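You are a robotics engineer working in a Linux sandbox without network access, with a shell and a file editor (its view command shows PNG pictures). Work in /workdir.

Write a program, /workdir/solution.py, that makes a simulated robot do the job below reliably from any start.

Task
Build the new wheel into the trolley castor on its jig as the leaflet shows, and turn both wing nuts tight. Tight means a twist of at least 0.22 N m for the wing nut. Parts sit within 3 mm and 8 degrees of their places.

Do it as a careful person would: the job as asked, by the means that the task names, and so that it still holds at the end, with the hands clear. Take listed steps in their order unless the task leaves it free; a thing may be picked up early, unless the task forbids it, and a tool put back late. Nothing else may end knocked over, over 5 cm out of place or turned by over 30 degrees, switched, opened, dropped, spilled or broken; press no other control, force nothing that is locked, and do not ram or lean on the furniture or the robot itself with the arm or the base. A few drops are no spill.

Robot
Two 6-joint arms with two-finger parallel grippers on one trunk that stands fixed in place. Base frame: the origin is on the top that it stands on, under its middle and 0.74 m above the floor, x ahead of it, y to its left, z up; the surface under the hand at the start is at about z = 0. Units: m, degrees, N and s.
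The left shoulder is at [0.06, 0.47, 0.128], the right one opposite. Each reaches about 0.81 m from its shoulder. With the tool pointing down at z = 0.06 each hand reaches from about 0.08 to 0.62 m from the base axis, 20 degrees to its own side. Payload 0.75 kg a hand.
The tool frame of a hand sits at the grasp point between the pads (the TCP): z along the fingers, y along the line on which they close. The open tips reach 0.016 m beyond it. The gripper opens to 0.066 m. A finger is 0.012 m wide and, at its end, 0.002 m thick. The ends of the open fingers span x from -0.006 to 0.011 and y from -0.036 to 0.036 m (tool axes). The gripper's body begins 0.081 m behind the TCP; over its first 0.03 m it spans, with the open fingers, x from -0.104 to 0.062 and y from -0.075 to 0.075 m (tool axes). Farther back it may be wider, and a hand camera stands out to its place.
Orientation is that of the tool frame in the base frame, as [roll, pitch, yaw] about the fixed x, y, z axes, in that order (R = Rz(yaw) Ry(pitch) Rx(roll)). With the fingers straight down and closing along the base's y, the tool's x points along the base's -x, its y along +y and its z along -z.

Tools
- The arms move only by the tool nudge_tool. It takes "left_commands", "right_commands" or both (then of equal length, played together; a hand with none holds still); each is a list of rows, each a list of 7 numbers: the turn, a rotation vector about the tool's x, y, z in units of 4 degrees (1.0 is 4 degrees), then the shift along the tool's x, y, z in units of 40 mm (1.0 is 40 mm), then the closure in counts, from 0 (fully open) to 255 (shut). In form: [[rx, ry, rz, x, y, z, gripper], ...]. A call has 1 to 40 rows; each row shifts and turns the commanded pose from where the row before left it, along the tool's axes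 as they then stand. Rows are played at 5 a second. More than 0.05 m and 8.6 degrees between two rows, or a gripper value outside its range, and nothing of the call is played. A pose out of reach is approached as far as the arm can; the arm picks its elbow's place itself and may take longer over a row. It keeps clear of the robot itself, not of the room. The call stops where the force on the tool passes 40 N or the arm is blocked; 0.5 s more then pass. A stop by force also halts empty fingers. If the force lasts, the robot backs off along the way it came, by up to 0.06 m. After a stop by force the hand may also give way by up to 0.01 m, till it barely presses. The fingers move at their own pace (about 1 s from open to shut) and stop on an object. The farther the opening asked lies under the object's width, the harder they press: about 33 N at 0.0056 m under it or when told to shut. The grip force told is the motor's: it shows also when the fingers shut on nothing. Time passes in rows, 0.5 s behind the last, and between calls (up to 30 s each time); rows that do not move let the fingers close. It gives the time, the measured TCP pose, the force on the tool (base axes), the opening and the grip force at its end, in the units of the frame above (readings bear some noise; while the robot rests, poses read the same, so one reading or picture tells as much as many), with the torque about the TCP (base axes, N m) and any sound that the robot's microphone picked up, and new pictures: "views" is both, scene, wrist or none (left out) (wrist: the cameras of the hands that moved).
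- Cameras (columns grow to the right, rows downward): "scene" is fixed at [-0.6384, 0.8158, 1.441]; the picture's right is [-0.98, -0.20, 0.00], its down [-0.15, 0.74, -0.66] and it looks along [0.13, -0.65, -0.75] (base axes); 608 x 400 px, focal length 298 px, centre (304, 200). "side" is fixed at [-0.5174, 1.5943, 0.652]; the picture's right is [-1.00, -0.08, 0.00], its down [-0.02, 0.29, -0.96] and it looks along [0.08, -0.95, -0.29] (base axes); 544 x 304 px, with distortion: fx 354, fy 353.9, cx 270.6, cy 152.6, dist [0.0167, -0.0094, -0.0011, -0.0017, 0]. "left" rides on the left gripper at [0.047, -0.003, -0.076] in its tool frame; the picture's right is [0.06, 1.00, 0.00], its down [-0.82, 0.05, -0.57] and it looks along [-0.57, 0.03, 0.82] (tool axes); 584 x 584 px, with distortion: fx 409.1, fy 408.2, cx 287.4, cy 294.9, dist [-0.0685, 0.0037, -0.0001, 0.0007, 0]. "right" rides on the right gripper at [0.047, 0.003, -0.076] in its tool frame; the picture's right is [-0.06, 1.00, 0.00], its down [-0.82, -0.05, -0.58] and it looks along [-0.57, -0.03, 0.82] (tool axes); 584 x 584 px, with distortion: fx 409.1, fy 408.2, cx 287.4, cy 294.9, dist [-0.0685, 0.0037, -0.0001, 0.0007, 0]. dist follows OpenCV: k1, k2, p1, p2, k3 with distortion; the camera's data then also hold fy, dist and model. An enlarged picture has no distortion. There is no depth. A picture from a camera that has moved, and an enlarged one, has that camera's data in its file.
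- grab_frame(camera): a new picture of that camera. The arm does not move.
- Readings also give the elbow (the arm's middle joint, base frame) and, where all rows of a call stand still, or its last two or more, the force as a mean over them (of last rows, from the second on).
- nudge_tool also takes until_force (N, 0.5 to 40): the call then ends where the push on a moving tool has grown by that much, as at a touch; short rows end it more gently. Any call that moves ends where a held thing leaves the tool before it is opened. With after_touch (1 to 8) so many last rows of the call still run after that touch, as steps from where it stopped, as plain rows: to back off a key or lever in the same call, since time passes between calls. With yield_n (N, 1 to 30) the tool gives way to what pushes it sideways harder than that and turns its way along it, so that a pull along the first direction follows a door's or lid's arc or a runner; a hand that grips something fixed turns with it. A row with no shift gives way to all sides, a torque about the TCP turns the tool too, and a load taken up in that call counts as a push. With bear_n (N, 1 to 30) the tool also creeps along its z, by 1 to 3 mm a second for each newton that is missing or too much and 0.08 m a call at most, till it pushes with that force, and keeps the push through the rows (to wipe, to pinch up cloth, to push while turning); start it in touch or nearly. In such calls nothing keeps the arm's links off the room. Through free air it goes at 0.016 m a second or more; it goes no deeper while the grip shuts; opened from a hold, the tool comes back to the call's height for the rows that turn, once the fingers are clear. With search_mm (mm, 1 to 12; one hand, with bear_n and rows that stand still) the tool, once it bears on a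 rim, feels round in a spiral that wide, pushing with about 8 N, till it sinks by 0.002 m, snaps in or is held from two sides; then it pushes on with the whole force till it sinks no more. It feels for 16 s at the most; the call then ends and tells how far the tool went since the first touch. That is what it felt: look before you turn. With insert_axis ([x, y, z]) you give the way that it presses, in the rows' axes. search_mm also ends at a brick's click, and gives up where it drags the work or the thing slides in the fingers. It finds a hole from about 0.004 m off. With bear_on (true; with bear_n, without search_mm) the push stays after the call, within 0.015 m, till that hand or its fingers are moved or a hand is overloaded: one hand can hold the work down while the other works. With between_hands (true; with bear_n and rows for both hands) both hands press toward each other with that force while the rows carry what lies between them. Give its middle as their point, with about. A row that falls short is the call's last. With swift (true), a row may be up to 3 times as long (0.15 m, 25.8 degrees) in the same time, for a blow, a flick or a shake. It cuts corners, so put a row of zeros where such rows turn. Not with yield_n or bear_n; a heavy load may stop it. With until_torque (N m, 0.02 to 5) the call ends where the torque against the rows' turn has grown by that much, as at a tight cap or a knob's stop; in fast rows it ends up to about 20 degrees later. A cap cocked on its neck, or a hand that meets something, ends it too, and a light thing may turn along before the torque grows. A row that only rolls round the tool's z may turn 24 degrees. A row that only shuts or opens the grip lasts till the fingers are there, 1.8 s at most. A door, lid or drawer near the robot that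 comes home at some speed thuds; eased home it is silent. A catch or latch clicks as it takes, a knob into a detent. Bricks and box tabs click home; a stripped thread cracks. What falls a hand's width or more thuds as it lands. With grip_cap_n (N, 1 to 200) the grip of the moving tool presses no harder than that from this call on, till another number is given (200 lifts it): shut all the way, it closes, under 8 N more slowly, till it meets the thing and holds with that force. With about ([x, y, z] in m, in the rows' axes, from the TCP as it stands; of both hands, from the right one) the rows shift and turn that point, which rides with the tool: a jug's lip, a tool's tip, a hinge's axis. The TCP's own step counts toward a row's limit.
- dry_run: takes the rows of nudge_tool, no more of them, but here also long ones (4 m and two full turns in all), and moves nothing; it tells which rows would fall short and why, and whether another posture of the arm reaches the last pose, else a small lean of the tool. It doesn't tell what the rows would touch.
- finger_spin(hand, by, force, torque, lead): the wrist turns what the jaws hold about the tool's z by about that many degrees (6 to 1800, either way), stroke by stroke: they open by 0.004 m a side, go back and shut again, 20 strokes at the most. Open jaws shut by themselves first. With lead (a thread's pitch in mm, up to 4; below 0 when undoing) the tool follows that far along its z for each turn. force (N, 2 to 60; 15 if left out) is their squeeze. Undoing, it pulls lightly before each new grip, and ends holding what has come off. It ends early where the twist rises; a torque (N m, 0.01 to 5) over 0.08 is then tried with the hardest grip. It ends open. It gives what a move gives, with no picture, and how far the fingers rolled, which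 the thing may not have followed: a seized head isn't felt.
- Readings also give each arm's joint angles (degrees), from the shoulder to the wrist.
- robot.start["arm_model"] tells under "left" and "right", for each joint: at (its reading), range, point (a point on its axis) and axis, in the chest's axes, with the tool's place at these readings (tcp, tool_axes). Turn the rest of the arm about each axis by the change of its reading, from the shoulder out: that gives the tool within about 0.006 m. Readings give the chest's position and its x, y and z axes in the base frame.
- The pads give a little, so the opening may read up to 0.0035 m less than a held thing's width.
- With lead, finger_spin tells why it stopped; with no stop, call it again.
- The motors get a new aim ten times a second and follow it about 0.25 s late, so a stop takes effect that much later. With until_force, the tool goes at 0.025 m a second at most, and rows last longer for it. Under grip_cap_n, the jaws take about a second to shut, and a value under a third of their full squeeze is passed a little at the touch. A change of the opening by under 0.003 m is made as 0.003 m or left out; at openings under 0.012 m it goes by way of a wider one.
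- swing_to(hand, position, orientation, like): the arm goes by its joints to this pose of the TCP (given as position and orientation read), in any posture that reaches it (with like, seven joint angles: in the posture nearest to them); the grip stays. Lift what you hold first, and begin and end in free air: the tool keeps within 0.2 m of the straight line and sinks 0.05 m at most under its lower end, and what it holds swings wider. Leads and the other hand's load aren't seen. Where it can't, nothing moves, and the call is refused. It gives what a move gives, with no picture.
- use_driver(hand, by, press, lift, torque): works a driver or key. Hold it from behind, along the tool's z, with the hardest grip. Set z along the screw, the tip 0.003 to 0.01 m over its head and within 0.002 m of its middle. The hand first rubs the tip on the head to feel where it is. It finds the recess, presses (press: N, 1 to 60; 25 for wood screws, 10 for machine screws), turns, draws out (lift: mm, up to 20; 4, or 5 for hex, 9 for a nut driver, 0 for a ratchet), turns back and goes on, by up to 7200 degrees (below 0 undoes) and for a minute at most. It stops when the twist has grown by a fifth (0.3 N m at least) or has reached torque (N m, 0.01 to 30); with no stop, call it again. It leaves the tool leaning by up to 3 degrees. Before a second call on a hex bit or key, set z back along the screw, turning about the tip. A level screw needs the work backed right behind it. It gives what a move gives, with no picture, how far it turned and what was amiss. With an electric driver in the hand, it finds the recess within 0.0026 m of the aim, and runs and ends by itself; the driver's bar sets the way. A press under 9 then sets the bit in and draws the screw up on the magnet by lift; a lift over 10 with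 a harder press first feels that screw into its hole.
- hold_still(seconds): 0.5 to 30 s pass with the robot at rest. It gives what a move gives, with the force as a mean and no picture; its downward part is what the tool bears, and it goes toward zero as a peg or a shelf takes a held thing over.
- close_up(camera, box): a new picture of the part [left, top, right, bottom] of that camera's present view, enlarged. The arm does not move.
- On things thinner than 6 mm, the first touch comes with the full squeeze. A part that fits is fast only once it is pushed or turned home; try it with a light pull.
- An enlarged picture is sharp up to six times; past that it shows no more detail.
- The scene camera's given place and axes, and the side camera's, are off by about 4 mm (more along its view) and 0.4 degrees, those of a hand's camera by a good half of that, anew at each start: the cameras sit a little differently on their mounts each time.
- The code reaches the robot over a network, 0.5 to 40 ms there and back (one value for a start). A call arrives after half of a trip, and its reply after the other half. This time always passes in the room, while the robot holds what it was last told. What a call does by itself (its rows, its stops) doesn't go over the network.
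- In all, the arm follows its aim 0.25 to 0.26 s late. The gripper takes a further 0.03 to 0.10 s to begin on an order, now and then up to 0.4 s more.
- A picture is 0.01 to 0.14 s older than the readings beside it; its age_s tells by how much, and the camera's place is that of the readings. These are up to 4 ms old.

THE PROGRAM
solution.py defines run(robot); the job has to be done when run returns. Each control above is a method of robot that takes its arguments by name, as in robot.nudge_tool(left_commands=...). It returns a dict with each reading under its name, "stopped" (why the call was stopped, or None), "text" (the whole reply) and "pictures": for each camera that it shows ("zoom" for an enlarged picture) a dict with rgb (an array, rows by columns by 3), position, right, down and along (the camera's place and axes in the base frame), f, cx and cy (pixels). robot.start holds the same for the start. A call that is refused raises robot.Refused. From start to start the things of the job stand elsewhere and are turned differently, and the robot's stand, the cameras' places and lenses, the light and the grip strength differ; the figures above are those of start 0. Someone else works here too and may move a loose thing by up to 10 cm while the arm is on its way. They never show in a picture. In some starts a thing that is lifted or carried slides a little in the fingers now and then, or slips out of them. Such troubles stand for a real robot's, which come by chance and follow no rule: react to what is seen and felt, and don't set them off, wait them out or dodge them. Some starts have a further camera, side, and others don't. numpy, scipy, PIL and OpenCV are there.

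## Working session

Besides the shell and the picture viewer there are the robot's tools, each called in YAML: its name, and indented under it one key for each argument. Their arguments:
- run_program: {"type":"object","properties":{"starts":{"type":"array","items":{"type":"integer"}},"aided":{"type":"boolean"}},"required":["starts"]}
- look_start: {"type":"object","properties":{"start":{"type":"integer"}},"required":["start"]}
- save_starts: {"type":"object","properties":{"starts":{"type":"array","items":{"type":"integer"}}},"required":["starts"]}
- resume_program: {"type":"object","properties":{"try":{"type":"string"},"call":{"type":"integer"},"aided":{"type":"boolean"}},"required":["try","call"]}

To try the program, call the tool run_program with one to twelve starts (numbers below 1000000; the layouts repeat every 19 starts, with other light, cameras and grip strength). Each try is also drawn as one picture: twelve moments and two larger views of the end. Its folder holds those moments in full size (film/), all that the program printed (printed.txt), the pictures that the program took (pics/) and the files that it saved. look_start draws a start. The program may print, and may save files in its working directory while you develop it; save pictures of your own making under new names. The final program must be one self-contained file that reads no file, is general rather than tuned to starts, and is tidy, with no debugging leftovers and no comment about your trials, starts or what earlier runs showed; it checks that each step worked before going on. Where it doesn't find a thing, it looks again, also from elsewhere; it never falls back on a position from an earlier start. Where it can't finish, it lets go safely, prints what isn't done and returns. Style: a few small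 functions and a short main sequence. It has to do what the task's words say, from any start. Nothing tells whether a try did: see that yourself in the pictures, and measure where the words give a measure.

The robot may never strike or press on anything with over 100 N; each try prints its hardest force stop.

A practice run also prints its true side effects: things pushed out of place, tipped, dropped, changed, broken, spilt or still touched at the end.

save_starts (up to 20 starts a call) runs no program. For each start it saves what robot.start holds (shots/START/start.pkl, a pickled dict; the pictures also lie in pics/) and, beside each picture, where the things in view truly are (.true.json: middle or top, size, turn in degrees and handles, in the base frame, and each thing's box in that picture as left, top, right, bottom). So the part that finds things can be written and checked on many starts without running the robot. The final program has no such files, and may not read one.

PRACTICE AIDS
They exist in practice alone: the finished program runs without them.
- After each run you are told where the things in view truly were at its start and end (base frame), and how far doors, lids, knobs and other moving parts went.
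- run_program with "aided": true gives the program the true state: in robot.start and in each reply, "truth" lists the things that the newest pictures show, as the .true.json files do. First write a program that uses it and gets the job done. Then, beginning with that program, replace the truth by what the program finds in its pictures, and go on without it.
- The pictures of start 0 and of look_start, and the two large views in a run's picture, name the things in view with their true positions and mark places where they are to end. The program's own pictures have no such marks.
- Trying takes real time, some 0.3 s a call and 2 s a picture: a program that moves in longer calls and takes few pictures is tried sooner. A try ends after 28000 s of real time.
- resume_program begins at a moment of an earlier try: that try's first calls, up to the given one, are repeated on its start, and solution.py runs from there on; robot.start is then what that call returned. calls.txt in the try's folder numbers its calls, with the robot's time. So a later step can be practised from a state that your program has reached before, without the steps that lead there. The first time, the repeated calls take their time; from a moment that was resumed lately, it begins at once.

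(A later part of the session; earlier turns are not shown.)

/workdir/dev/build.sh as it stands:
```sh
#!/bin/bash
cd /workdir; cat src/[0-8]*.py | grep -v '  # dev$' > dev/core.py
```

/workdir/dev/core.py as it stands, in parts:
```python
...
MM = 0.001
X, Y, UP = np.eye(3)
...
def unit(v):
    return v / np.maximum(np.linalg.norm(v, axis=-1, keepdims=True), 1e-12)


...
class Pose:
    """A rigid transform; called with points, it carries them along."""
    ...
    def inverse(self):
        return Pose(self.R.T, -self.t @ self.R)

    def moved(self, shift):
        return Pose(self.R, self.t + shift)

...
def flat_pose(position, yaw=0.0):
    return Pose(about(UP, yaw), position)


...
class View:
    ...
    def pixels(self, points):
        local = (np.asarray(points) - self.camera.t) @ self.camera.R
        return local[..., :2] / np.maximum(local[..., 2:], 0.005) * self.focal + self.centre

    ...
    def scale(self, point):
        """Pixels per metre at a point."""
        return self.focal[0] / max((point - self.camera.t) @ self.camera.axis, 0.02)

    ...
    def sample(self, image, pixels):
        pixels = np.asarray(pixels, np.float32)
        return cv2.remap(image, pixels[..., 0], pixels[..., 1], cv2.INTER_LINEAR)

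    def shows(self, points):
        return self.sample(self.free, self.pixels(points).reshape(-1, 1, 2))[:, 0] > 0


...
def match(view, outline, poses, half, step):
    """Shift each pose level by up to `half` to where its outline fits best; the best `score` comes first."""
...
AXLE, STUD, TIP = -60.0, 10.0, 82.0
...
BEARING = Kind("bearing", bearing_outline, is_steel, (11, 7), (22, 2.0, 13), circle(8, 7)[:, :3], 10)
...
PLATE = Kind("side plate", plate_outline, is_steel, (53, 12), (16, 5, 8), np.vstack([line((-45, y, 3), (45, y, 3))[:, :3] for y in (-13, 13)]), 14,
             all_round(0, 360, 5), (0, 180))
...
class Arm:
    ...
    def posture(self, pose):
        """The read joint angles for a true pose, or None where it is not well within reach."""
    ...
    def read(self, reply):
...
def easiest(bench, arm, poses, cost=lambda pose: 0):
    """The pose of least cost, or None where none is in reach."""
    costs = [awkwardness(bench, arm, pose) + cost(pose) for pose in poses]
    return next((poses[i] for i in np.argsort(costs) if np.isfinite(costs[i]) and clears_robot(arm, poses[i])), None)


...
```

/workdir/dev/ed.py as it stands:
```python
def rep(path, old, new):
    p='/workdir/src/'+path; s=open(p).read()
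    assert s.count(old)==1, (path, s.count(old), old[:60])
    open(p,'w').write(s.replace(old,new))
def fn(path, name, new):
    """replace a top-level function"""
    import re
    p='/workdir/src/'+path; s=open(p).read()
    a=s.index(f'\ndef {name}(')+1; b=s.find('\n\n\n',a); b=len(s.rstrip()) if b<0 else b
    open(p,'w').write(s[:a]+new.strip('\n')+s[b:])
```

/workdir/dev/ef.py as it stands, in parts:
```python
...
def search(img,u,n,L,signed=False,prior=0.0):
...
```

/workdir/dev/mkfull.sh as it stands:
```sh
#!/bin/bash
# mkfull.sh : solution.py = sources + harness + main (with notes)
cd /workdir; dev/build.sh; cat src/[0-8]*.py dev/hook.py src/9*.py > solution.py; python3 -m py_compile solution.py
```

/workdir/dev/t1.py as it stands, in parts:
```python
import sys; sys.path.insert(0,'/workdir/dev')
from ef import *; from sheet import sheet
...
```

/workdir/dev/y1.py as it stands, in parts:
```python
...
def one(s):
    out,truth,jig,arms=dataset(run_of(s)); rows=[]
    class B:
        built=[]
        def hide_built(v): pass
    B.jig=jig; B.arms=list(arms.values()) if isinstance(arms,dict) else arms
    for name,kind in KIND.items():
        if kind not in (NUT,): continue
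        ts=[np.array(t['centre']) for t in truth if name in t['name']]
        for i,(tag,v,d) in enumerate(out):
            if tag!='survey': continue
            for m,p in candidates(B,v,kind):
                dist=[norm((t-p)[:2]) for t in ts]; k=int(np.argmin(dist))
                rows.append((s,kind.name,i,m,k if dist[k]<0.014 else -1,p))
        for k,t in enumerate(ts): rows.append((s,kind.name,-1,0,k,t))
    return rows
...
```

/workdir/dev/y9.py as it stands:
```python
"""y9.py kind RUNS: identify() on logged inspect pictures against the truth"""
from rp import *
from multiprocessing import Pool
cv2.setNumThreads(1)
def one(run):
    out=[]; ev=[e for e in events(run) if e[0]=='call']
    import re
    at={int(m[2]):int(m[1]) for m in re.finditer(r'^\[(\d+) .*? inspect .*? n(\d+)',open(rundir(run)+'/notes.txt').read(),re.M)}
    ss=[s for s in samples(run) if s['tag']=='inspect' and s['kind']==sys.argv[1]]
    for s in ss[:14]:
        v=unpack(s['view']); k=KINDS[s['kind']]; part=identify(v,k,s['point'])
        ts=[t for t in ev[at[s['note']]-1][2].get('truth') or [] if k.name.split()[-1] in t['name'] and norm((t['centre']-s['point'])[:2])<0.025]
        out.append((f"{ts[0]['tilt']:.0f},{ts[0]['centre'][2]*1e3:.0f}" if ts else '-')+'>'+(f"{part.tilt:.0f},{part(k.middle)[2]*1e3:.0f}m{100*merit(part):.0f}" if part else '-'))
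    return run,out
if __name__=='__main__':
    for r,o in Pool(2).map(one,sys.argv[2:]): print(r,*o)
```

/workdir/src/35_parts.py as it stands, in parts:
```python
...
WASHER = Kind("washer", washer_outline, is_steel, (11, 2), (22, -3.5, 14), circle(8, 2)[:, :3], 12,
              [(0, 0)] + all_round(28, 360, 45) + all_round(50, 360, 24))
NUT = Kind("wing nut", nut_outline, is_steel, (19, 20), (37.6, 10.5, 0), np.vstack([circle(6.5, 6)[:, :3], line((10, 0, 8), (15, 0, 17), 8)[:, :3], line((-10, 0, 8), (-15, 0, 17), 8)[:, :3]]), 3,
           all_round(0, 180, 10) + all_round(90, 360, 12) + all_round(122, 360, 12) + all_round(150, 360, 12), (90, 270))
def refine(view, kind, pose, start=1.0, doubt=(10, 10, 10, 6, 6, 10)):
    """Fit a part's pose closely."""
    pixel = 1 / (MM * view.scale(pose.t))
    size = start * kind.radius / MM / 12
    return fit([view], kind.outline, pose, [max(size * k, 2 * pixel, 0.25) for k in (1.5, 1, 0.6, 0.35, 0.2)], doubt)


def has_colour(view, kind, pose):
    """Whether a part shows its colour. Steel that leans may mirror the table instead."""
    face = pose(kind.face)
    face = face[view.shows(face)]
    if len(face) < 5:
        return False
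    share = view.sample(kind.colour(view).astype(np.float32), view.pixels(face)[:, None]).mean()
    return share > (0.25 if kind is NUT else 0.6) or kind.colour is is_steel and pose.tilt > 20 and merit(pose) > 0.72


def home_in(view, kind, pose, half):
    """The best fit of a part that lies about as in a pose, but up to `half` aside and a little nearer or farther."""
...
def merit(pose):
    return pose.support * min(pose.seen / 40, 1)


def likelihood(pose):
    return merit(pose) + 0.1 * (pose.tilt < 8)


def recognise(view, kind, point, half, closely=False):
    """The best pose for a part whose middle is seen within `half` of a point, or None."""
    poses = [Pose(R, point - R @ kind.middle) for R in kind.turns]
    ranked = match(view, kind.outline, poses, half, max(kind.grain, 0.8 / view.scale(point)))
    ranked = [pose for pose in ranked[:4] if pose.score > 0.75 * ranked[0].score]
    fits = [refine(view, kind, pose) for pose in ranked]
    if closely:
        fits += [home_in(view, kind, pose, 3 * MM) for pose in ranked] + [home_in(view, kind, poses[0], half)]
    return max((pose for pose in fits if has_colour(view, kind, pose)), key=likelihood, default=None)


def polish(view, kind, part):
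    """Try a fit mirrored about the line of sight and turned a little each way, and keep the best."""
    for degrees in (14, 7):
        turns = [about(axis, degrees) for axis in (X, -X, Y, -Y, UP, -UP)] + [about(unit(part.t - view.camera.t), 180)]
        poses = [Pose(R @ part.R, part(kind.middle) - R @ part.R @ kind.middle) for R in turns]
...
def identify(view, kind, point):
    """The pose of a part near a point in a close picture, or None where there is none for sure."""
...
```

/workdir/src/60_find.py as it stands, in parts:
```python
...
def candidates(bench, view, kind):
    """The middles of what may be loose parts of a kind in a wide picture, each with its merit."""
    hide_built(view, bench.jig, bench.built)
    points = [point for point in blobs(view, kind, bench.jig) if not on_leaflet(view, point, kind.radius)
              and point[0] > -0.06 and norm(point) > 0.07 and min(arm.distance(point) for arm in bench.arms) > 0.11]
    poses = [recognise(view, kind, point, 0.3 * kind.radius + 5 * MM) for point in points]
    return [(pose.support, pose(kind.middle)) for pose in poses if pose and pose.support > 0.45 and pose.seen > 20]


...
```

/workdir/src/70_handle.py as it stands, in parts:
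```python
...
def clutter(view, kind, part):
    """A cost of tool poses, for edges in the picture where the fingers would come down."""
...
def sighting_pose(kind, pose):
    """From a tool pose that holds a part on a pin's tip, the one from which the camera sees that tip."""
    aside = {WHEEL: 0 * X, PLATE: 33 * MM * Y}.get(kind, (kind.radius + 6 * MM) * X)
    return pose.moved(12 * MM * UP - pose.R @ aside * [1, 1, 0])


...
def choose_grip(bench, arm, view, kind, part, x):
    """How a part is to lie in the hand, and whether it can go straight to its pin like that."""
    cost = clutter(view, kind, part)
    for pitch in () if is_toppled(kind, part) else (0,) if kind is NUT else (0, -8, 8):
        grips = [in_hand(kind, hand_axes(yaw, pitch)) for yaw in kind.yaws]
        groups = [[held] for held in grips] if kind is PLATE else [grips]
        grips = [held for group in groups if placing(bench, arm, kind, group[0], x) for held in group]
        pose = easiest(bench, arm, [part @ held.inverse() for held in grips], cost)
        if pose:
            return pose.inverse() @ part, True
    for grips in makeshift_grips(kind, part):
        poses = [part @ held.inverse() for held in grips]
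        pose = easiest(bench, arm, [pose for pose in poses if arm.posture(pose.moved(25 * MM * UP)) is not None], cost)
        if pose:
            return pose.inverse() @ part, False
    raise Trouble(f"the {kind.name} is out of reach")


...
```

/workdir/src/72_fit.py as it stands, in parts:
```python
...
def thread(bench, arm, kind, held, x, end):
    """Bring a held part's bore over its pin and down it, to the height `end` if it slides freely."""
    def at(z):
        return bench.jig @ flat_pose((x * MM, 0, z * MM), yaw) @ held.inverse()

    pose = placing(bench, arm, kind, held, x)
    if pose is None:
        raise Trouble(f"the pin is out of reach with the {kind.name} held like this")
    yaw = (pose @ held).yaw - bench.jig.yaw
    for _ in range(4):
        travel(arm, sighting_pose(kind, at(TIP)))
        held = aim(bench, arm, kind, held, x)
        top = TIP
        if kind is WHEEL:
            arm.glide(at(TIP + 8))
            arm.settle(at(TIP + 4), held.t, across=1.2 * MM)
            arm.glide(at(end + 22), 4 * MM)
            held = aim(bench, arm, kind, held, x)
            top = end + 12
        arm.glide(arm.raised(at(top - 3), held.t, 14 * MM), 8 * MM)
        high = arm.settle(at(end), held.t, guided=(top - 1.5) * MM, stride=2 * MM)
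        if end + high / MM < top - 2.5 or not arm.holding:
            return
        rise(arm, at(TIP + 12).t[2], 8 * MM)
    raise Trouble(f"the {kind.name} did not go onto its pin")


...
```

```bash
cd /workdir && sed -i 's/0.1 \* (pose.tilt < 8)/0.1 * (pose.tilt < 5)/' src/35_parts.py && dev/mkfull.sh
cd dev; sed -i 's/if kind not in (NUT,)/if kind not in (WASHER,)/; s/for kn in (.*):/for kn in ("washer",):/' y1.py; python3 y1.py | cut -c1-120
```

```text
washer
  0 [[97, 94, 94], [100, 100, 97]] false [(100, 306, -51), (100, -41, -306), (79, 328, 216), (77, 326, 217)] 12
  1 [[100, 100, 93, 89], [100, 100, 100]] false [(96, 246, -108), (82, 329, 271), (77, 328, 142), (76, 324, 276)] 7
  2 [[93, 91, 90], [100, 91, 89]] false [(100, 201, 151), (100, 247, 139), (100, 283, 106), (96, 227, 143)] 13
  3 [[97, 91, 88], [100, 92]] false [(77, 329, 372), (73, 330, 377), (72, 354, 243), (65, 165, -295)] 9
  4 [[92, 89, 89], [100, 97, 97]] false [(100, 295, 189), (96, 304, 67), (83, 314, 257), (81, 309, 396)] 17
  5 [[100, 100, 100], [100, 97, 86]] false [(100, 300, 47), (100, 350, 188), (100, 294, 41), (100, 151, -67)] 19
  6 [[94, 94, 88], [100, 96, 88, 88]] false [(100, 292, 218), (100, 150, 99), (100, -33, -311), (96, 285, -269)] 15
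  7 [[97, 94, 92], [100, 93, 80]] false [(100, -34, 303), (96, 221, -28), (88, 332, 33), (77, 345, 222)] 12
  8 [[98, 96, 89], [98, 98, 93]] false [(100, 364, 183), (100, 158, 141), (100, 246, 104), (96, 328, 68)] 14
  9 [[88, 88], [98, 92, 88, 74]] false [(100, 182, 110), (100, 271, -121), (100, 393, -580), (84, 278, -33)] 15
  10 [[100, 98, 97, 85], [98, 97, 93, 89]] false [(100, 313, -18), (92, -43, -309), (78, 311, 187), (78, 309, 181)] 15
  11 [[100, 93], [100, 93, 89]] false [(92, 116, 81), (84, 146, -28), (83, 287, 233), (82, 290, 234)] 15
  12 [[100, 100, 76], [97, 92, 89]] false [(100, -37, 302), (100, 295, -202), (96, 330, 71), (89, 350, 235)] 13
  13 [[100, 97, 89], [100, 100, 94]] false [(100, 110, -4), (88, 174, -31), (85, 323, -30), (77, 302, 195)] 14
  14 [[100, 98, 94], [100, 97, 97]] false [(100, 300, 69), (100, 193, -112), (100, 255, -94), (93, 363, 188)] 12
  15 [[100, 98, 97], [100, 98, 89]] false [(100, 284, -566), (100, 329, -571), (79, 359, 197), (78, 191, -155)] 12
  16 [[93, 89, 89], [97, 92, 91]] false [(100, 308, 47), (100, 353, 35), (100, 374, 28), (100, 219, 24)] 19
  17 [[100, 94, 85], [100, 100, 92]] false [(100, 119, 168), (100, 144, 164), (81, 257, 348), (78, 258, 211)] 10
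  18 [[92, 89, 87], []] false [(100, 276, 102), (100, 171, -73), (85, 216, -55), (80, 279, -284)] 13
```

```bash
cd /workdir && cat > /tmp/p7.py <<'E'
import sys; sys.path.insert(0,'/workdir/dev')
from ed import *
fn('35_parts.py','has_colour','''
def has_colour(view, kind, pose):
    face = pose(kind.face)
    face = face[view.shows(face)]
    if len(face) < 5:
        return False
    share = view.sample(kind.colour(view).astype(np.float32), view.pixels(face)[:, None]).mean()
    return share > (0.25 if kind is NUT else 0.6)
''')
fn('35_parts.py','recognise','''
def recognise(view, kind, point, half, closely=False):
    """The best pose for a part whose middle is seen within `half` of a point, or None.

    Steel that leans may mirror the table, so from close by a good outline counts without the colour.
    """
    poses = [Pose(R, point - R @ kind.middle) for R in kind.turns]
    ranked = match(view, kind.outline, poses, half, max(kind.grain, 0.8 / view.scale(point)))
    ranked = [pose for pose in ranked[:4] if pose.score > 0.75 * ranked[0].score]
    fits = [refine(view, kind, pose) for pose in ranked]
    if closely:
        fits += [home_in(view, kind, pose, 3 * MM) for pose in ranked] + [home_in(view, kind, poses[0], half)]
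    fits = [pose for pose in fits if has_colour(view, kind, pose) or closely and pose.tilt > 20 and merit(pose) > 0.75]
    return max(fits, key=likelihood, default=None)
''')
rep('60_find.py','''    return [(pose.support, pose(kind.middle)) for pose in poses if pose and pose.support > 0.45 and pose.seen > 20]''',
'''    found = [(pose.support * (0.6 if kind is WASHER and pose.tilt > 20 else 1), pose(kind.middle))
             for pose in poses if pose and pose.seen > 20]
    return [(support, point) for support, point in found if support > 0.45]''')
E
python3 /tmp/p7.py; dev/mkfull.sh; cd dev; python3 y1.py | cut -c1-110
```

```text
washer
  0 [[97, 94, 94], [100, 100, 97]] false [(79, 328, 216), (74, 328, 221), (67, 326, 353), (60, 306, -51)] 6
  1 [[100, 100, 93, 89], [100, 100, 100]] false [(73, 332, 136), (57, 246, -108), (49, 329, 271), (46, 328, 14
  2 [[93, 91, 90], [100, 91, 89]] false [(79, 290, 202), (65, 287, 207), (60, 201, 151), (60, 247, 139)] 7
  3 [[97, 91, 88], [100, 92]] false [(73, 330, 377), (72, 354, 243), (60, 350, 249), (46, 329, 372)] 4
  4 [[92, 89, 89], [100, 97, 97]] false [(81, 314, 394), (80, 312, 260), (66, 314, 265), (60, 295, 189)] 9
  5 [[100, 100, 100], [100, 97, 51]] false [(75, 268, 179), (60, 250, 311), (60, 300, 47), (60, 350, 188)] 12
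  6 [[94, 94, 88], [100, 96, 88, 53]] false [(78, 314, 387), (63, 310, 390), (60, 292, 218), (60, 150, 99)] 7
  7 [[97, 94, 92], [100, 93, 48]] false [(74, 351, 221), (73, 351, 359), (60, -34, 303), (57, 221, -28)] 8
  8 [[98, 96, 89], [98, 98, 93]] false [(74, 285, 229), (72, 277, 364), (69, 284, 236), (60, 278, 227)] 11
  9 [[88, 88], [98, 92, 88, 74]] false [(81, 296, 162), (67, 291, 166), (60, 182, 110), (60, 271, -121)] 6
  10 [[100, 98, 97, 85], [98, 93, 58, 53]] false [(78, 311, 187), (78, 312, 181), (60, 313, -18), (55, -43, -3
  11 [[100, 93], [100, 93, 89]] false [(82, 290, 234), (78, 302, 368), (72, 289, 241), (65, 284, 231)] 9
  12 [[100, 100, 46], [97, 92, 89]] false [(89, 350, 235), (72, 347, 236), (70, 353, 371), (60, -37, 302)] 7
  13 [[100, 97, 89], [100, 100, 94]] false [(72, 307, 193), (69, 304, 197), (60, 110, -4), (53, 174, -31)] 7
  14 [[100, 98, 94], [100, 97, 97]] false [(81, 379, 322), (75, 360, 181), (60, 300, 69), (60, 193, -112)] 8
  15 [[100, 98, 97], [100, 98, 89]] false [(75, 364, 192), (74, 360, 193), (72, 373, 323), (69, 362, 197)] 8
  16 [[93, 89, 89], [97, 92, 91]] false [(74, 337, 220), (73, 335, 225), (68, 331, 222), (60, 308, 47)] 14
  17 [[100, 94, 85], [100, 100, 92]] false [(78, 258, 211), (60, 119, 168), (60, 144, 164), (48, 257, 348)] 5
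  18 [[92, 89, 87], []] false [(69, 343, 227), (65, 345, 226), (60, 276, 102), (60, 171, -73)] 6
```

```bash
cd /workdir && sed -i 's/(0.6 if kind is WASHER and pose.tilt > 20 else 1)/(0.53 if kind is WASHER and pose.tilt > 20 else 1)/; s/for support, point in found if support > 0.45\]/for support, point in found if support > 0.44]/' src/60_find.py && dev/mkfull.sh
```

```text
(no output)
```

run_program:
  starts: [26,32,34,47,25,50,41,33,42,39]
  aided: true

```text
start 26: the program ran to its end; ended at 1109 s after 888 calls; force stops 0; side effects: none; picture: runs/029_start26/film.png
truly, at the start (base frame, m): castor fork middle [0.283, -0.022, 0.041], turned -5.0 degrees; thread guard middle [0.255, 0.337, 0.019], turned 87.0 degrees; thread guard middle [0.251, 0.247, 0.019], turned 87.0 degrees; ball bearing middle [0.346, 0.352, 0.02], turned 87.0 degrees; ball bearing middle [0.34, 0.222, 0.02], turned 87.0 degrees; brass spacer middle [0.378, 0.333, 0.014], turned -27.0 degrees; new trolley wheel middle [0.311, -0.177, 0.027], turned 87.0 degrees; fork side plate middle [0.3, -0.296, 0.026], turned -3.0 degrees; flat washer middle [0.22, -0.187, 0.017], turned 87.0 degrees; wing nut middle [0.163, -0.215, 0.01], turned -170.0 degrees; castor leaflet middle [0.519, 0.055, 0.133], turned -92.0 degrees; wheel board middle [0.278, -0.23, 0.01], turned -93.0 degrees; hub parts board middle [0.298, 0.289, 0.01], turned -93.0 degrees
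truly, at the end (base frame, m): castor fork middle [0.283, -0.022, 0.041], turned -5.0 degrees; thread guard middle [0.223, -0.017, 0.059], turned 114.0 degrees; thread guard middle [0.223, -0.017, 0.027], turned 120.0 degrees; ball bearing middle [0.223, -0.016, 0.033], turned -128.0 degrees; brass spacer middle [0.223, -0.016, 0.043], turned 52.0 degrees; new trolley wheel middle [0.223, -0.017, 0.043], turned -38.0 degrees; fork side plate middle [0.255, -0.02, 0.069], turned -6.0 degrees; flat washer middle [0.293, -0.024, 0.067], turned -29.0 degrees; wing nut middle [0.293, -0.023, 0.078], turned -84.0 degrees; hub parts board middle [0.298, 0.29, 0.01], turned -93.0 degrees; wheel board middle [0.277, -0.231, 0.01], turned -93.0 degrees
The castor is built and both wing nuts are tight.

start 32: the program ran to its end; ended at 1154 s after 896 calls; force stops 0; side effects: none; picture: runs/029_start32/film.png
truly, at the start (base frame, m): castor fork middle [0.224, -0.002, 0.041], turned -22.0 degrees; thread guard middle [0.217, 0.308, 0.019], turned 88.0 degrees; thread guard middle [0.214, 0.218, 0.019], turned 88.0 degrees; ball bearing middle [0.303, 0.195, 0.02], turned 88.0 degrees; brass spacer middle [0.356, 0.299, 0.007], turned 87.0 degrees; new trolley wheel middle [0.297, -0.191, 0.027], turned 91.0 degrees; fork side plate middle [0.293, -0.311, 0.026], turned 1.0 degrees; castor leaflet middle [0.478, 0.062, 0.133], turned -92.0 degrees; wheel board middle [0.267, -0.247, 0.01], turned -89.0 degrees; hub parts board middle [0.26, 0.262, 0.01], turned -92.0 degrees
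truly, at the end (base frame, m): castor fork middle [0.224, -0.002, 0.041], turned -23.0 degrees; thread guard middle [0.168, 0.021, 0.027], turned 20.0 degrees; thread guard middle [0.169, 0.021, 0.059], turned 100.0 degrees; new trolley wheel middle [0.168, 0.021, 0.043], turned 37.0 degrees; fork side plate middle [0.199, 0.009, 0.069], turned -23.0 degrees; flat washer middle [0.233, -0.006, 0.067], turned 25.0 degrees; flat washer middle [0.169, 0.021, 0.066], turned -50.0 degrees; wing nut middle [0.233, -0.006, 0.078], turned -70.0 degrees; wing nut middle [0.169, 0.021, 0.077], turned -37.0 degrees; hub parts board middle [0.258, 0.261, 0.01], turned -91.0 degrees; wheel board middle [0.267, -0.247, 0.01], turned -89.0 degrees; castor leaflet middle [0.478, 0.062, 0.133], turned -92.0 degrees
The castor is built and both wing nuts are tight.

start 34: the program ran to its end; ended at 1095 s after 842 calls; force stops 0; side effects: none; picture: runs/029_start34/film.png
truly, at the start (base frame, m): castor fork middle [0.276, 0.016, 0.041], turned -59.0 degrees; thread guard middle [0.274, 0.316, 0.019], turned 85.0 degrees; thread guard middle [0.265, 0.227, 0.019], turned 85.0 degrees; ball bearing middle [0.365, 0.328, 0.02], turned 85.0 degrees; ball bearing middle [0.353, 0.198, 0.02], turned 85.0 degrees; brass spacer middle [0.326, 0.342, 0.014], turned -74.0 degrees; new trolley wheel middle [0.302, -0.196, 0.027], turned 84.0 degrees; fork side plate middle [0.286, -0.315, 0.026], turned -6.0 degrees; castor leaflet middle [0.511, -0.029, 0.133], turned -97.0 degrees; wheel board middle [0.267, -0.248, 0.01], turned -96.0 degrees; hub parts board middle [0.314, 0.267, 0.01], turned -95.0 degrees
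truly, at the end (base frame, m): castor fork middle [0.276, 0.016, 0.041], turned -59.0 degrees; thread guard middle [0.246, 0.067, 0.059], turned 23.0 degrees; thread guard middle [0.246, 0.067, 0.027], turned 23.0 degrees; new trolley wheel middle [0.246, 0.067, 0.043], turned 144.0 degrees; fork side plate middle [0.262, 0.039, 0.069], turned -60.0 degrees; flat washer middle [0.28, 0.006, 0.067], turned 130.0 degrees; flat washer middle [0.245, 0.067, 0.066], turned 100.0 degrees; wing nut middle [0.281, 0.007, 0.078], turned 104.0 degrees; wing nut middle [0.246, 0.067, 0.077], turned 30.0 degrees; wheel board middle [0.267, -0.248, 0.01], turned -96.0 degrees; hub parts board middle [0.314, 0.267, 0.01], turned -95.0 degrees; small bathroom cleaner bottle middle [0.326, 0.465, -0.229], turned 174.0 degrees
The castor is built and both wing nuts are tight.

start 47: the program ran to its end; ended at 1203 s after 974 calls; force stops 0; side effects: none; picture: runs/029_start47/film.png
truly, at the start (base frame, m): castor fork middle [0.228, -0.007, 0.041], turned -86.0 degrees; thread guard middle [0.189, 0.271, 0.019], turned 95.0 degrees; thread guard middle [0.197, 0.182, 0.019], turned 95.0 degrees; ball bearing middle [0.288, 0.169, 0.02], turned 95.0 degrees; brass spacer middle [0.321, 0.229, 0.014], turned -168.0 degrees; new trolley wheel middle [0.309, -0.217, 0.027], turned 94.0 degrees; fork side plate middle [0.312, -0.337, 0.026], turned 4.0 degrees; flat washer middle [0.216, -0.183, 0.017], turned 94.0 degrees; flat washer middle [0.22, -0.238, 0.017], turned 94.0 degrees; wing nut middle [0.196, -0.267, 0.013], turned 152.0 degrees; castor leaflet middle [0.485, 0.01, 0.133], turned -89.0 degrees; hub parts board middle [0.238, 0.23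, 0.01], turned -85.0 degrees; wheel board middle [0.283, -0.274, 0.01], turned -86.0 degrees
truly, at the end (base frame, m): castor fork middle [0.228, -0.007, 0.041], turned -86.0 degrees; thread guard middle [0.224, 0.053, 0.027], turned 50.0 degrees; thread guard middle [0.224, 0.053, 0.059], turned 23.0 degrees; ball bearing middle [0.224, 0.053, 0.052], turned 59.0 degrees; ball bearing middle [0.224, 0.052, 0.033], turned 142.0 degrees; brass spacer middle [0.224, 0.052, 0.043], turned -152.0 degrees; new trolley wheel middle [0.224, 0.052, 0.043], turned 84.0 degrees; fork side plate middle [0.226, 0.02, 0.069], turned -86.0 degrees; flat washer middle [0.229, -0.017, 0.067], turned 115.0 degrees; flat washer middle [0.224, 0.052, 0.066], turned 115.0 degrees; wing nut middle [0.224, 0.053, 0.077], turned 124.0 degrees; wing nut middle [0.229, -0.017, 0.078], turned -60.0 degrees; wheel board middle [0.283, -0.274, 0.01], turned -86.0 degrees; hub parts board middle [0.238, 0.231, 0.01], turned -85.0 degrees
The castor is built and both wing nuts are tight.

start 25: the program ran to its end; ended at 1258 s after 963 calls; force stops 0; side effects: none; picture: runs/029_start25/film.png
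truly, at the start (base frame, m): castor fork middle [0.224, 0.156, 0.041], turned -175.0 degrees; thread guard middle [0.217, 0.362, 0.019], turned 94.0 degrees; thread guard middle [0.223, 0.272, 0.019], turned 94.0 degrees; ball bearing middle [0.305, 0.388, 0.02], turned 94.0 degrees; ball bearing middle [0.314, 0.259, 0.02], turned 94.0 degrees; brass spacer middle [0.35, 0.43, 0.007], turned -27.0 degrees; new trolley wheel middle [0.31, -0.177, 0.025], turned -5.0 degrees; fork side plate middle [0.335, -0.261, 0.026], turned 4.0 degrees; castor leaflet middle [0.504, 0.015, 0.133], turned -83.0 degrees; wheel board middle [0.305, -0.198, 0.01], turned -86.0 degrees; hub parts board middle [0.265, 0.32, 0.01], turned -86.0 degrees
truly, at the end (base frame, m): castor fork middle [0.224, 0.156, 0.041], turned -175.0 degrees; thread guard middle [0.284, 0.162, 0.027], turned 55.0 degrees; thread guard middle [0.284, 0.161, 0.059], turned 125.0 degrees; new trolley wheel middle [0.284, 0.161, 0.043], turned -15.0 degrees; fork side plate middle [0.251, 0.158, 0.069], turned -175.0 degrees; flat washer middle [0.213, 0.156, 0.067], turned 26.0 degrees; flat washer middle [0.284, 0.162, 0.066], turned 27.0 degrees; wing nut middle [0.284, 0.162, 0.077], turned -145.0 degrees; wing nut middle [0.214, 0.155, 0.078], turned 153.0 degrees; hub parts board middle [0.264, 0.321, 0.01], turned -86.0 degrees; wheel board middle [0.305, -0.198, 0.01], turned -86.0 degrees
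The castor is built and both wing nuts are tight.

start 50: the program ran to its end; ended at 1294 s after 958 calls; force stops 0; side effects: none; picture: runs/029_start50/film.png
truly, at the start (base frame, m): castor fork middle [0.238, 0.106, 0.041], turned -170.0 degrees; thread guard middle [0.252, 0.352, 0.019], turned 87.0 degrees; thread guard middle [0.248, 0.263, 0.019], turned 87.0 degrees; ball bearing middle [0.343, 0.368, 0.02], turned 87.0 degrees; ball bearing middle [0.337, 0.238, 0.02], turned 87.0 degrees; brass spacer middle [0.308, 0.387, 0.014], turned -10.0 degrees; new trolley wheel middle [0.293, -0.171, 0.026], turned -157.0 degrees; fork side plate middle [0.3, -0.286, 0.026], turned -2.0 degrees; castor leaflet middle [0.51, 0.0, 0.133], turned -95.0 degrees; hub parts board middle [0.295, 0.305, 0.01], turned -93.0 degrees; wheel board middle [0.277, -0.22, 0.01], turned -92.0 degrees
truly, at the end (base frame, m): castor fork middle [0.238, 0.106, 0.041], turned -170.0 degrees; thread guard middle [0.297, 0.117, 0.059], turned -68.0 degrees; thread guard middle [0.297, 0.117, 0.027], turned -14.0 degrees; new trolley wheel middle [0.297, 0.116, 0.043], turned -71.0 degrees; fork side plate middle [0.265, 0.111, 0.069], turned -171.0 degrees; flat washer middle [0.297, 0.117, 0.066], turned 103.0 degrees; flat washer middle [0.227, 0.106, 0.067], turned 104.0 degrees; wing nut middle [0.228, 0.105, 0.078], turned -24.0 degrees; wing nut middle [0.297, 0.117, 0.077], turned 40.0 degrees; hub parts board middle [0.295, 0.306, 0.01], turned -93.0 degrees; wheel board middle [0.277, -0.222, 0.01], turned -92.0 degrees
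The castor is built and both wing nuts are tight.

start 41: the program ran to its end; ended at 1276 s after 963 calls; force stops 0; side effects: none; picture: runs/029_start41/film.png
truly, at the start (base frame, m): castor fork middle [0.275, 0.05, 0.041], turned 40.0 degrees; thread guard middle [0.239, 0.342, 0.019], turned 100.0 degrees; thread guard middle [0.255, 0.254, 0.019], turned 100.0 degrees; ball bearing middle [0.324, 0.378, 0.02], turned 100.0 degrees; ball bearing middle [0.347, 0.25, 0.02], turned 100.0 degrees; brass spacer middle [0.366, 0.366, 0.014], turned -78.0 degrees; new trolley wheel middle [0.305, -0.162, 0.027], turned 89.0 degrees; fork side plate middle [0.298, -0.282, 0.026], turned -1.0 degrees; wing nut middle [0.132, -0.334, 0.01], turned -174.0 degrees; wing nut middle [0.168, -0.295, 0.011], turned 176.0 degrees; castor leaflet middle [0.504, 0.054, 0.133], turned -91.0 degrees; wheel board middle [0.274, -0.217, 0.01], turned -91.0 degrees; hub parts board middle [0.291, 0.306, 0.01], turned -80.0 degrees
truly, at the end (base frame, m): castor fork middle [0.275, 0.05, 0.041], turned 40.0 degrees; thread guard middle [0.229, 0.012, 0.027], turned 10.0 degrees; thread guard middle [0.229, 0.012, 0.058], turned -11.0 degrees; new trolley wheel middle [0.228, 0.012, 0.043], turned 51.0 degrees; fork side plate middle [0.254, 0.033, 0.068], turned 40.0 degrees; flat washer middle [0.229, 0.012, 0.065], turned 90.0 degrees; flat washer middle [0.083, -0.18, 0.001], turned 147.0 degrees; wing nut middle [0.132, -0.334, 0.01], turned -174.0 degrees; wing nut middle [0.168, -0.295, 0.011], turned 176.0 degrees; hub parts board middle [0.291, 0.306, 0.01], turned -80.0 degrees; wheel board middle [0.274, -0.217, 0.01], turned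 -91.0 degrees
Trying again: the bearing did not go onto its pin
Trying again: the pin is out of reach with the washer held like this
Trying again: the pin is out of reach with the washer held like this
Trying again: the pin is out of reach with the washer held like this
Trying again: the pin is out of reach with the washer held like this
Trying again: the pin is out of reach with the washer held like this
Trying again: the pin is out of reach with the washer held like this
Trying again: the pin is out of reach with the washer held like this
Trying again: the pin is out of reach with the washer held like this
Trying again: the pin is out of reach with the washer held like this
Trying again: the pin is out of reach with the washer held like this
Stopped: the washer could not be built in. Not built in: washer, wing nut, wing nut

start 33: the program ran to its end; ended at 1105 s after 887 calls; force stops 0; side effects: none; picture: runs/029_start33/film.png
truly, at the start (base frame, m): castor fork middle [0.276, -0.023, 0.041], turned -153.0 degrees; thread guard middle [0.283, 0.301, 0.019], turned 84.0 degrees; thread guard middle [0.273, 0.211, 0.019], turned 84.0 degrees; ball bearing middle [0.375, 0.31, 0.02], turned 84.0 degrees; ball bearing middle [0.36, 0.181, 0.02], turned 84.0 degrees; brass spacer middle [0.326, 0.18, 0.014], turned -83.0 degrees; new trolley wheel middle [0.306, -0.215, 0.027], turned 84.0 degrees; fork side plate middle [0.287, -0.334, 0.026], turned -6.0 degrees; wing nut middle [0.159, -0.231, 0.01], turned -175.0 degrees; wheel board middle [0.27, -0.267, 0.01], turned -96.0 degrees; castor leaflet middle [0.516, -0.017, 0.133], turned -98.0 degrees; hub parts board middle [0.323, 0.251, 0.01], turned -96.0 degrees
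truly, at the end (base frame, m): castor fork middle [0.276, -0.023, 0.041], turned -153.0 degrees; thread guard middle [0.329, 0.005, 0.059], turned 112.0 degrees; thread guard middle [0.33, 0.005, 0.027], turned -10.0 degrees; ball bearing middle [0.329, 0.004, 0.052], turned 96.0 degrees; brass spacer middle [0.33, 0.004, 0.043], turned -34.0 degrees; new trolley wheel middle [0.329, 0.004, 0.043], turned 50.0 degrees; fork side plate middle [0.301, -0.01, 0.069], turned -154.0 degrees; flat washer middle [0.267, -0.027, 0.067], turned 66.0 degrees; flat washer middle [0.33, 0.004, 0.066], turned 18.0 degrees; wing nut middle [0.33, 0.004, 0.077], turned -123.0 degrees; wing nut middle [0.267, -0.027, 0.078], turned 93.0 degrees; wheel board middle [0.27, -0.267, 0.01], turned -96.0 degrees; hub parts board middle [0.323, 0.251, 0.01], turned -96.0 degrees
The castor is built and both wing nuts are tight.

start 42: the program ran to its end; ended at 1319 s after 930 calls; force stops 0; side effects: none; picture: runs/029_start42/film.png
truly, at the start (base frame, m): castor fork middle [0.241, 0.092, 0.041], turned -150.0 degrees; thread guard middle [0.211, 0.37, 0.019], turned 91.0 degrees; thread guard middle [0.214, 0.28, 0.019], turned 91.0 degrees; ball bearing middle [0.301, 0.392, 0.02], turned 91.0 degrees; ball bearing middle [0.304, 0.262, 0.02], turned 91.0 degrees; brass spacer middle [0.276, 0.315, 0.014], turned 69.0 degrees; new trolley wheel middle [0.303, -0.138, 0.027], turned 91.0 degrees; fork side plate middle [0.301, -0.258, 0.026], turned 1.0 degrees; wing nut middle [0.159, -0.118, 0.01], turned 7.0 degrees; wing nut middle [0.161, -0.195, 0.01], turned 9.0 degrees; wheel board middle [0.275, -0.193, 0.01], turned -89.0 degrees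; castor leaflet middle [0.491, 0.173, 0.133], turned -86.0 degrees; hub parts board middle [0.257, 0.326, 0.01], turned -89.0 degrees
truly, at the end (base frame, m): castor fork middle [0.241, 0.093, 0.041], turned -149.0 degrees; thread guard middle [0.292, 0.123, 0.027], turned 108.0 degrees; thread guard middle [0.293, 0.123, 0.059], turned 148.0 degrees; new trolley wheel middle [0.293, 0.123, 0.043], turned -43.0 degrees; fork side plate middle [0.264, 0.107, 0.069], turned -149.0 degrees; flat washer middle [0.232, 0.089, 0.067], turned 160.0 degrees; flat washer middle [0.292, 0.124, 0.066], turned -129.0 degrees; wing nut middle [0.292, 0.124, 0.077], turned -150.0 degrees; wing nut middle [0.232, 0.088, 0.078], turned 162.0 degrees; hub parts board middle [0.257, 0.326, 0.01], turned -89.0 degrees; wheel board middle [0.275, -0.194, 0.01], turned -89.0 degrees; castor leaflet middle [0.491, 0.173, 0.133], turned -86.0 degrees; shelf divider middle [0.237, 0.319, -0.214], turned -89.0 degrees; small bathroom cleaner bottle middle [0.246, 0.521, -0.229], turned -179.0 degrees; shelf divider middle [0.239, 0.217, -0.214], turned -89.0 degrees
The castor is built and both wing nuts are tight.

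start 39: the program ran to its end; ended at 1221 s after 978 calls; force stops 0; side effects: none; picture: runs/029_start39/film.png
truly, at the start (base frame, m): castor fork middle [0.253, -0.038, 0.041], turned -153.0 degrees; thread guard middle [0.229, 0.251, 0.019], turned 92.0 degrees; thread guard middle [0.233, 0.161, 0.019], turned 92.0 degrees; ball bearing middle [0.318, 0.275, 0.02], turned 92.0 degrees; ball bearing middle [0.324, 0.145, 0.02], turned 92.0 degrees; brass spacer middle [0.284, 0.27, 0.014], turned 70.0 degrees; new trolley wheel middle [0.301, -0.245, 0.027], turned 89.0 degrees; fork side plate middle [0.295, -0.365, 0.026], turned -1.0 degrees; wheel board middle [0.271, -0.3, 0.01], turned -91.0 degrees; castor leaflet middle [0.502, -0.028, 0.133], turned -91.0 degrees; hub parts board middle [0.276, 0.208, 0.01], turned -88.0 degrees
truly, at the end (base frame, m): castor fork middle [0.253, -0.038, 0.041], turned -153.0 degrees; thread guard middle [0.307, -0.01, 0.059], turned -44.0 degrees; thread guard middle [0.306, -0.011, 0.027], turned -5.0 degrees; ball bearing middle [0.306, -0.01, 0.052], turned 113.0 degrees; new trolley wheel middle [0.306, -0.011, 0.043], turned 42.0 degrees; fork side plate middle [0.278, -0.025, 0.069], turned -153.0 degrees; flat washer middle [0.307, -0.01, 0.066], turned 77.0 degrees; flat washer middle [0.244, -0.042, 0.067], turned 83.0 degrees; wing nut middle [0.306, -0.01, 0.077], turned -33.0 degrees; wing nut middle [0.244, -0.042, 0.078], turned 116.0 degrees; wheel board middle [0.27, -0.3, 0.01], turned -91.0 degrees; hub parts board middle [0.275, 0.209, 0.01], turned -88.0 degrees
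Trying again: the bearing did not go onto its pin
The castor is built and both wing nuts are tight.
```

```bash
cd /workdir && for s in 41 39; do echo == $s; grep -m1 -B14 -E 'TROUBLE' runs/029_start$s/notes.txt | sed 's/\[\([0-9]*\) [^]]*\]/\1/; s/  */ /g; s/, /,/g' | cut -c1-110; done; grep -v settle runs/029_start41/notes.txt | grep -m2 -B6 'out of reach' | sed 's/\[\([0-9]*\) [^]]*\]/\1/; s/  */ /g; s/, /,/g' | cut -c1-110; for r in 024 027 029; do cat runs/${r}_*/notes.txt | awk '/=====/{k=$NF} / held /{n[k]++} /gripped/{g[k]++} END{for(k in n) printf "%s %d ",k,n[k]; print ""}'; done
```

```text
== 41
305 free bearing n032 at=[222.4,-5.1,96.0] tilt=0.1 sup=1.00/67
305 held shift=[0.0,0.0,0.01,-0.0,0.0,-0.02] support=1.0
305 tip n033 shift=[0.44,0.06,-0.0] at=[230.1,9.2,82.0] tilt=0.0 sup=0.97/36
306 settle miss=[0.16,0.25,-20.28,0.76,0.41,-0.18] force=[3.2,-8.7,-1.2]
307 settle miss=[-0.19,-0.76,-18.76,0.75,0.56,0.0] force=[0.0,-0.5,2.2]
308 settle miss=[0.13,-0.7,-16.35,0.55,0.46,-0.01] force=[-1.6,3.7,-0.3]
309 settle miss=[0.39,-1.16,-13.84,0.23,0.21,-0.03] force=[-1.4,3.5,0.1]
310 settle miss=[0.65,0.35,-13.69,0.61,0.21,0.46] force=[-0.5,1.6,0.1]
311 settle miss=[0.35,-0.08,-13.38,0.52,0.26,0.26] force=[-2.8,5.6,-1.1]
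312 settle miss=[0.27,-0.42,-11.96,0.32,0.16,0.25] force=[-0.9,3.5,0.2]
313 settle miss=[0.03,0.63,-11.58,0.52,0.26,0.25] force=[-0.3,2.1,0.9]
314 settle miss=[0.19,0.56,-10.37,0.29,0.13,-0.45] force=[-3.0,6.2,1.4]
315 settle miss=[0.29,0.56,-10.27,0.29,0.13,-0.45] force=[-2.2,4.4,6.5]
316 settle miss=[0.2,0.55,-10.27,0.29,0.13,-0.55] force=[-2.7,3.9,9.1]
317 TROUBLE why=the bearing did not go onto its pin at=[228.58,5.37,102.63]
== 39
146 held shift=[0.0,-0.01,-0.05,-0.0,-0.0,-0.0] support=1.0
146 tip n016 shift=[0.74,0.39,0.0] at=[309.2,-11.3,82.0] tilt=0.0 sup=0.95/35
147 settle miss=[0.41,-0.25,-22.95,1.32,0.5,-0.25] force=[6.3,-10.9,-0.1]
148 settle miss=[-0.74,-0.62,-20.21,1.07,0.67,0.04] force=[-1.1,2.2,0.3]
149 settle miss=[-0.65,-0.22,-19.81,1.07,0.67,0.14] force=[0.2,-0.1,2.2]
150 settle miss=[-0.53,-0.67,-17.0,0.85,0.62,0.11] force=[1.4,-2.9,2.0]
151 settle miss=[1.08,0.01,-15.57,1.02,0.11,0.09] force=[-1.8,3.6,1.0]
152 settle miss=[0.45,-0.18,-14.93,0.75,0.28,0.1] force=[-1.5,4.0,-0.2]
153 settle miss=[-0.65,1.18,-13.12,1.06,0.53,0.09] force=[0.3,0.3,1.4]
154 settle miss=[-0.45,0.31,-10.99,0.78,0.56,0.17] force=[-0.2,-1.7,1.9]
155 settle miss=[-0.32,-0.1,-10.99,0.7,0.5,0.17] force=[-0.9,0.6,1.1]
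156 settle miss=[0.23,-0.25,-10.39,0.53,0.36,-0.13] force=[-2.1,3.3,0.9]
157 settle miss=[0.33,-0.25,-10.39,0.53,0.36,-0.13] force=[-2.8,4.8,2.3]
158 settle miss=[0.43,-0.05,-10.19,0.53,0.36,-0.13] force=[-2.5,2.9,5.1]
159 TROUBLE why=the bearing did not go onto its pin at=[306.15,-12.2,107.4]
489 identify washer at=[213.6,-178.1,14.8] tilt=0.4 sup=1.00/79
489 inspect washer n059 at=[213.6,-178.1,14.8] tilt=0.4 sup=1.00/79
489 grip arm=right ready=True lean=0.0
493 free washer n060 at=[213.5,-178.1,13.8] tilt=0.0 sup=0.95/75
493 again shift=[-0.08,-0.07,-0.96,0.0,0.0,0.0] support=0.95
499 gripped opening=20.4 force=32.0
500 TROUBLE why=the pin is out of reach with the washer held like this at=[217.04,-174.04,49.97]
--
547 identify washer at=[42.0,-206.6,-0.6] tilt=0.3 sup=1.00/79
547 inspect washer n067 at=[42.0,-206.6,-0.6] tilt=0.3 sup=1.00/79
548 grip arm=right ready=True lean=0.0
552 free washer n068 at=[42.3,-206.2,-0.4] tilt=0.0 sup=0.95/75
552 again shift=[0.24,0.41,0.23,-0.0,0.0,0.0] support=0.95
560 gripped opening=20.0 force=31.6
561 TROUBLE why=the pin is out of reach with the washer held like this at=[43.4,-207.8,34.89]
spacer 10 guard 19 nut 20 washer 18 wheel 20 plate 11 bearing 28 
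spacer 11 guard 21 nut 20 washer 20 wheel 20 plate 10 bearing 28 
spacer 10 guard 20 nut 20 washer 29 wheel 20 plate 10 bearing 39 
```

```bash
cd /workdir && cat > /tmp/p8.py <<'E'
import sys; sys.path.insert(0,'/workdir/dev')
from ed import *
fn('70_handle.py','placing','''
def placing(bench, arm, kind, held, x, spare=0.0):
    """The best tool pose that holds a part at the height of the pins' tips with some reach to spare, or None."""
    def in_reach(pose):
        farther = pose.moved(spare * unit(pose.t - arm.shoulder))
        return all(arm.posture(step) is not None for step in (sighting_pose(kind, farther), farther.moved(22 * MM * UP)))

    yaws = (0,) if kind is PLATE else range(0, 360, 15)
    poses = [bench.jig @ flat_pose((x * MM, 0, TIP * MM), yaw) @ held.inverse() for yaw in yaws]
    return easiest(bench, arm, list(filter(in_reach, poses)),
                   lambda pose: 3 * (kind is not NUT) * (pose.R[:, 1] @ bench.jig.R[:, 0]) ** 4)
''')
rep('70_handle.py','if placing(bench, arm, kind, group[0], x) for','if placing(bench, arm, kind, group[0], x, spare) for')
rep('70_handle.py','''    cost = clutter(view, kind, part)
''','''    cost, spare = clutter(view, kind, part), (7 + 4 * bench.attempt) * MM
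''')
rep('72_fit.py','''guided=(top - 1.5) * MM, stride=2 * MM)
        if end + high / MM < top - 2.5 or not arm.holding:''','''guided=(top - 1.5) * MM, stride=2 * MM, patience=4)
        if end + high / MM < top - (1.3 if kind is BEARING else 2.5) or not arm.holding:''')
E
python3 /tmp/p8.py; python3 - <<'E'
import glob,re,collections
# final height of each threading attempt by kind
d=collections.defaultdict(list)
for f in sorted(glob.glob('runs/02[479]_*/notes.txt')):
    L=open(f).read().split('\n'); kind=None; inth=False; last=None
    for l in L:
        if '=====' in l: kind=l.split()[-1]
        m=re.search(r'settle +miss=\[(.*?)\] force=\[(.*?)\]',l)
        if m and inth: last=(-eval(m[1])[2],eval(m[2])[2]); continue
        if last and kind!='wheel': d[kind].append((round(last[0]+{'plate':62.5,'nut':74}.get(kind,70),1),round(last[1]),'again' if ' free ' in l or 'TROUBLE' in l else '')); 
        last=None; inth=' tip ' in l
for k in d: print(k,len(d[k]),' '.join(f'{a}/{b}{c[:1]}' for a,b,c in sorted(d[k])[::-1][:(45 if k=='bearing' else 6)]))
E
```

```text
guard 60 81.5/4a 70.6/3 70.5/3 70.5/3 70.5/1 70.5/0
bearing 94 81.1/11a 80.9/7a 80.7/10a 80.3/10a 80.3/9a 80.3/7a 80.2/11a 80.2/8a 80.2/8a 80.2/8a 80.2/5a 80.1/10a 80.1/10a 80.1/10a 80.1/7a 80.0/10a 80.0/10a 80.0/8a 80.0/6a 79.9/13a 79.9/13a 79.9/9a 79.9/6a 79.8/8a 79.8/8a 79.8/7a 79.7/14a 79.7/12a 79.7/11a 79.7/10a 79.7/9a 79.6/12a 79.6/11a 79.6/8a 79.6/7a 79.3/13 79.3/12 79.2/11 79.2/10 79.0/13 79.0/12 78.8/14 78.3/14 78.2/16 78.2/13
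spacer 30 81.4/9a 70.6/2 70.5/2 70.4/1 70.3/2 70.2/2
plate 29 65.1/11 65.1/8 65.0/12 65.0/10 64.9/16 64.9/13
washer 57 80.5/8a 80.3/7a 72.4/13 72.4/9 72.2/7 71.3/7
nut 51 80.0/0 77.5/11 76.7/7 76.3/15 76.3/13 76.1/9
```

```bash
cd /workdir && grep -n -v '  # dev$' src/*.py | awk '{s=$0; sub(/^[^:]*:[0-9]*:/,"",s); if (length(s)>120) print}' | cut -c5-260
```

```text
35_parts.py:4:WING = np.array([(8.8, 2.1), (11.7, 2.1), (18.8, 12.3), (17.4, 17.6), (15.6, 18.9), (12.3, 18.9), (10.3, 17.6), (6.5, 9.8)])
35_parts.py:14:    edges = [circle(ring, height) for ring in rings] if rise > side / 8 else [circle(radius - 0.4, height, facing=eye, span=span)]
35_parts.py:16:        edges += [circle(radius - 0.3, 0.2, facing=eye, span=span), flanks(radius, 0.8, height - 0.8, eye, count=int(wall / 1.3))]
35_parts.py:44:    edges = [line((-44, y, 3), (44, y, 3)) for y in (-18.1, 18.1)] + [line((x, -10, 3), (x, 10, 3)) for x in (-53, 47.8)]
35_parts.py:90:        self.width, self.hold, self.rim = np.array(grip) * MM   # fingers: opening, ends over its foot, opening to press it
35_parts.py:109:SPACER = Kind("brass spacer", spacer_outline, is_brass, (7, 12), (14, 4, 10.5), np.vstack([circle(6, z)[:, :3] for z in (2, 6, 10)]), 4,
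35_parts.py:112:PLATE = Kind("side plate", plate_outline, is_steel, (53, 12), (16, 5, 8), np.vstack([line((-45, y, 3), (45, y, 3))[:, :3] for y in (-13, 13)]), 14,
35_parts.py:116:NUT = Kind("wing nut", nut_outline, is_steel, (19, 20), (37.6, 10.5, 0), np.vstack([circle(6.5, 6)[:, :3], line((10, 0, 8), (15, 0, 17), 8)[:, :3], line((-10, 0, 8), (-15, 0, 17), 8)[:, :3]]), 3,
35_parts.py:117:           all_round(0, 180, 10) + all_round(90, 360, 12) + all_round(122, 360, 12) + all_round(150, 360, 12), (90, 270))
35_parts.py:198:    free, colour, warmth = (view.sample(image.astype(np.float32), pixels) for image in (view.free, kind.colour(view), view.warmth))
40_arm.py:159:        count = max(norm(pose.t - start.t) / pace, (swing[0] + swing[5]) / 6.0, swing[1:5].sum() / 12.0, swing[3:5].sum() / 6)
40_arm.py:174:            if "would meet" in self.reply["text"] and norm(self.chain(path[first:first + 40][-1])[0].t - self.chain(self.angles)[0].t) > 8 * MM:
40_arm.py:265:        fingers = fit([view], finger_outline(self.opening), Pose(), (6, 4, 2, 1, 0.5, 0.4), (3, 3, 3, .01, .01, .01), [darkness])
60_find.py:6:                 for x, y, z in ((25, 75, -80), (-25, 75, -80), (-102, 22, -93), (-114, 22, -116), (62, 10, -72), (22, 30, -30))]) * MM
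60_find.py:47:        return min(able, key=lambda arm: arm.distance(goal)) if able else min(self.arms, key=lambda arm: arm.distance(point))
60_find.py:91:    for spot in [near] + sorted((spot for spot in spots if norm(spot - near) > 0.04), key=lambda spot: norm(spot - near)):
60_find.py:109:    return point[0] > 0.34 and (len(ring) < 12 or np.mean(view.sample(view.warmth, view.pixels(ring)[:, None]) > -0.1) < 0.5)
60_find.py:171:    usable = (reaches.max(0) < (0.545 if len(arms) > 1 else 0.47)) & (reaches.min(0) > 0.26) & (np.abs(TABLE[..., 0] - 0.19) < 0.15)
70_handle.py:65:        return all(arm.posture(step) is not None for step in (sighting_pose(kind, farther), farther.moved(22 * MM * UP)))
70_handle.py:98:        part = refine(view, kind, level.moved(part(UP * kind.height) - level(UP * kind.height)), 0.3, (1, 1, 1, 0.05, 0.05, 3))
80_steps.py:44:            if max(norm((seen((x * MM, 0, 0)) - bench.pin(x))[:2]) for x in (AXLE, STUD)) > 3 * MM or abs(wrap(seen.yaw - bench.jig.yaw)) > 1:
```

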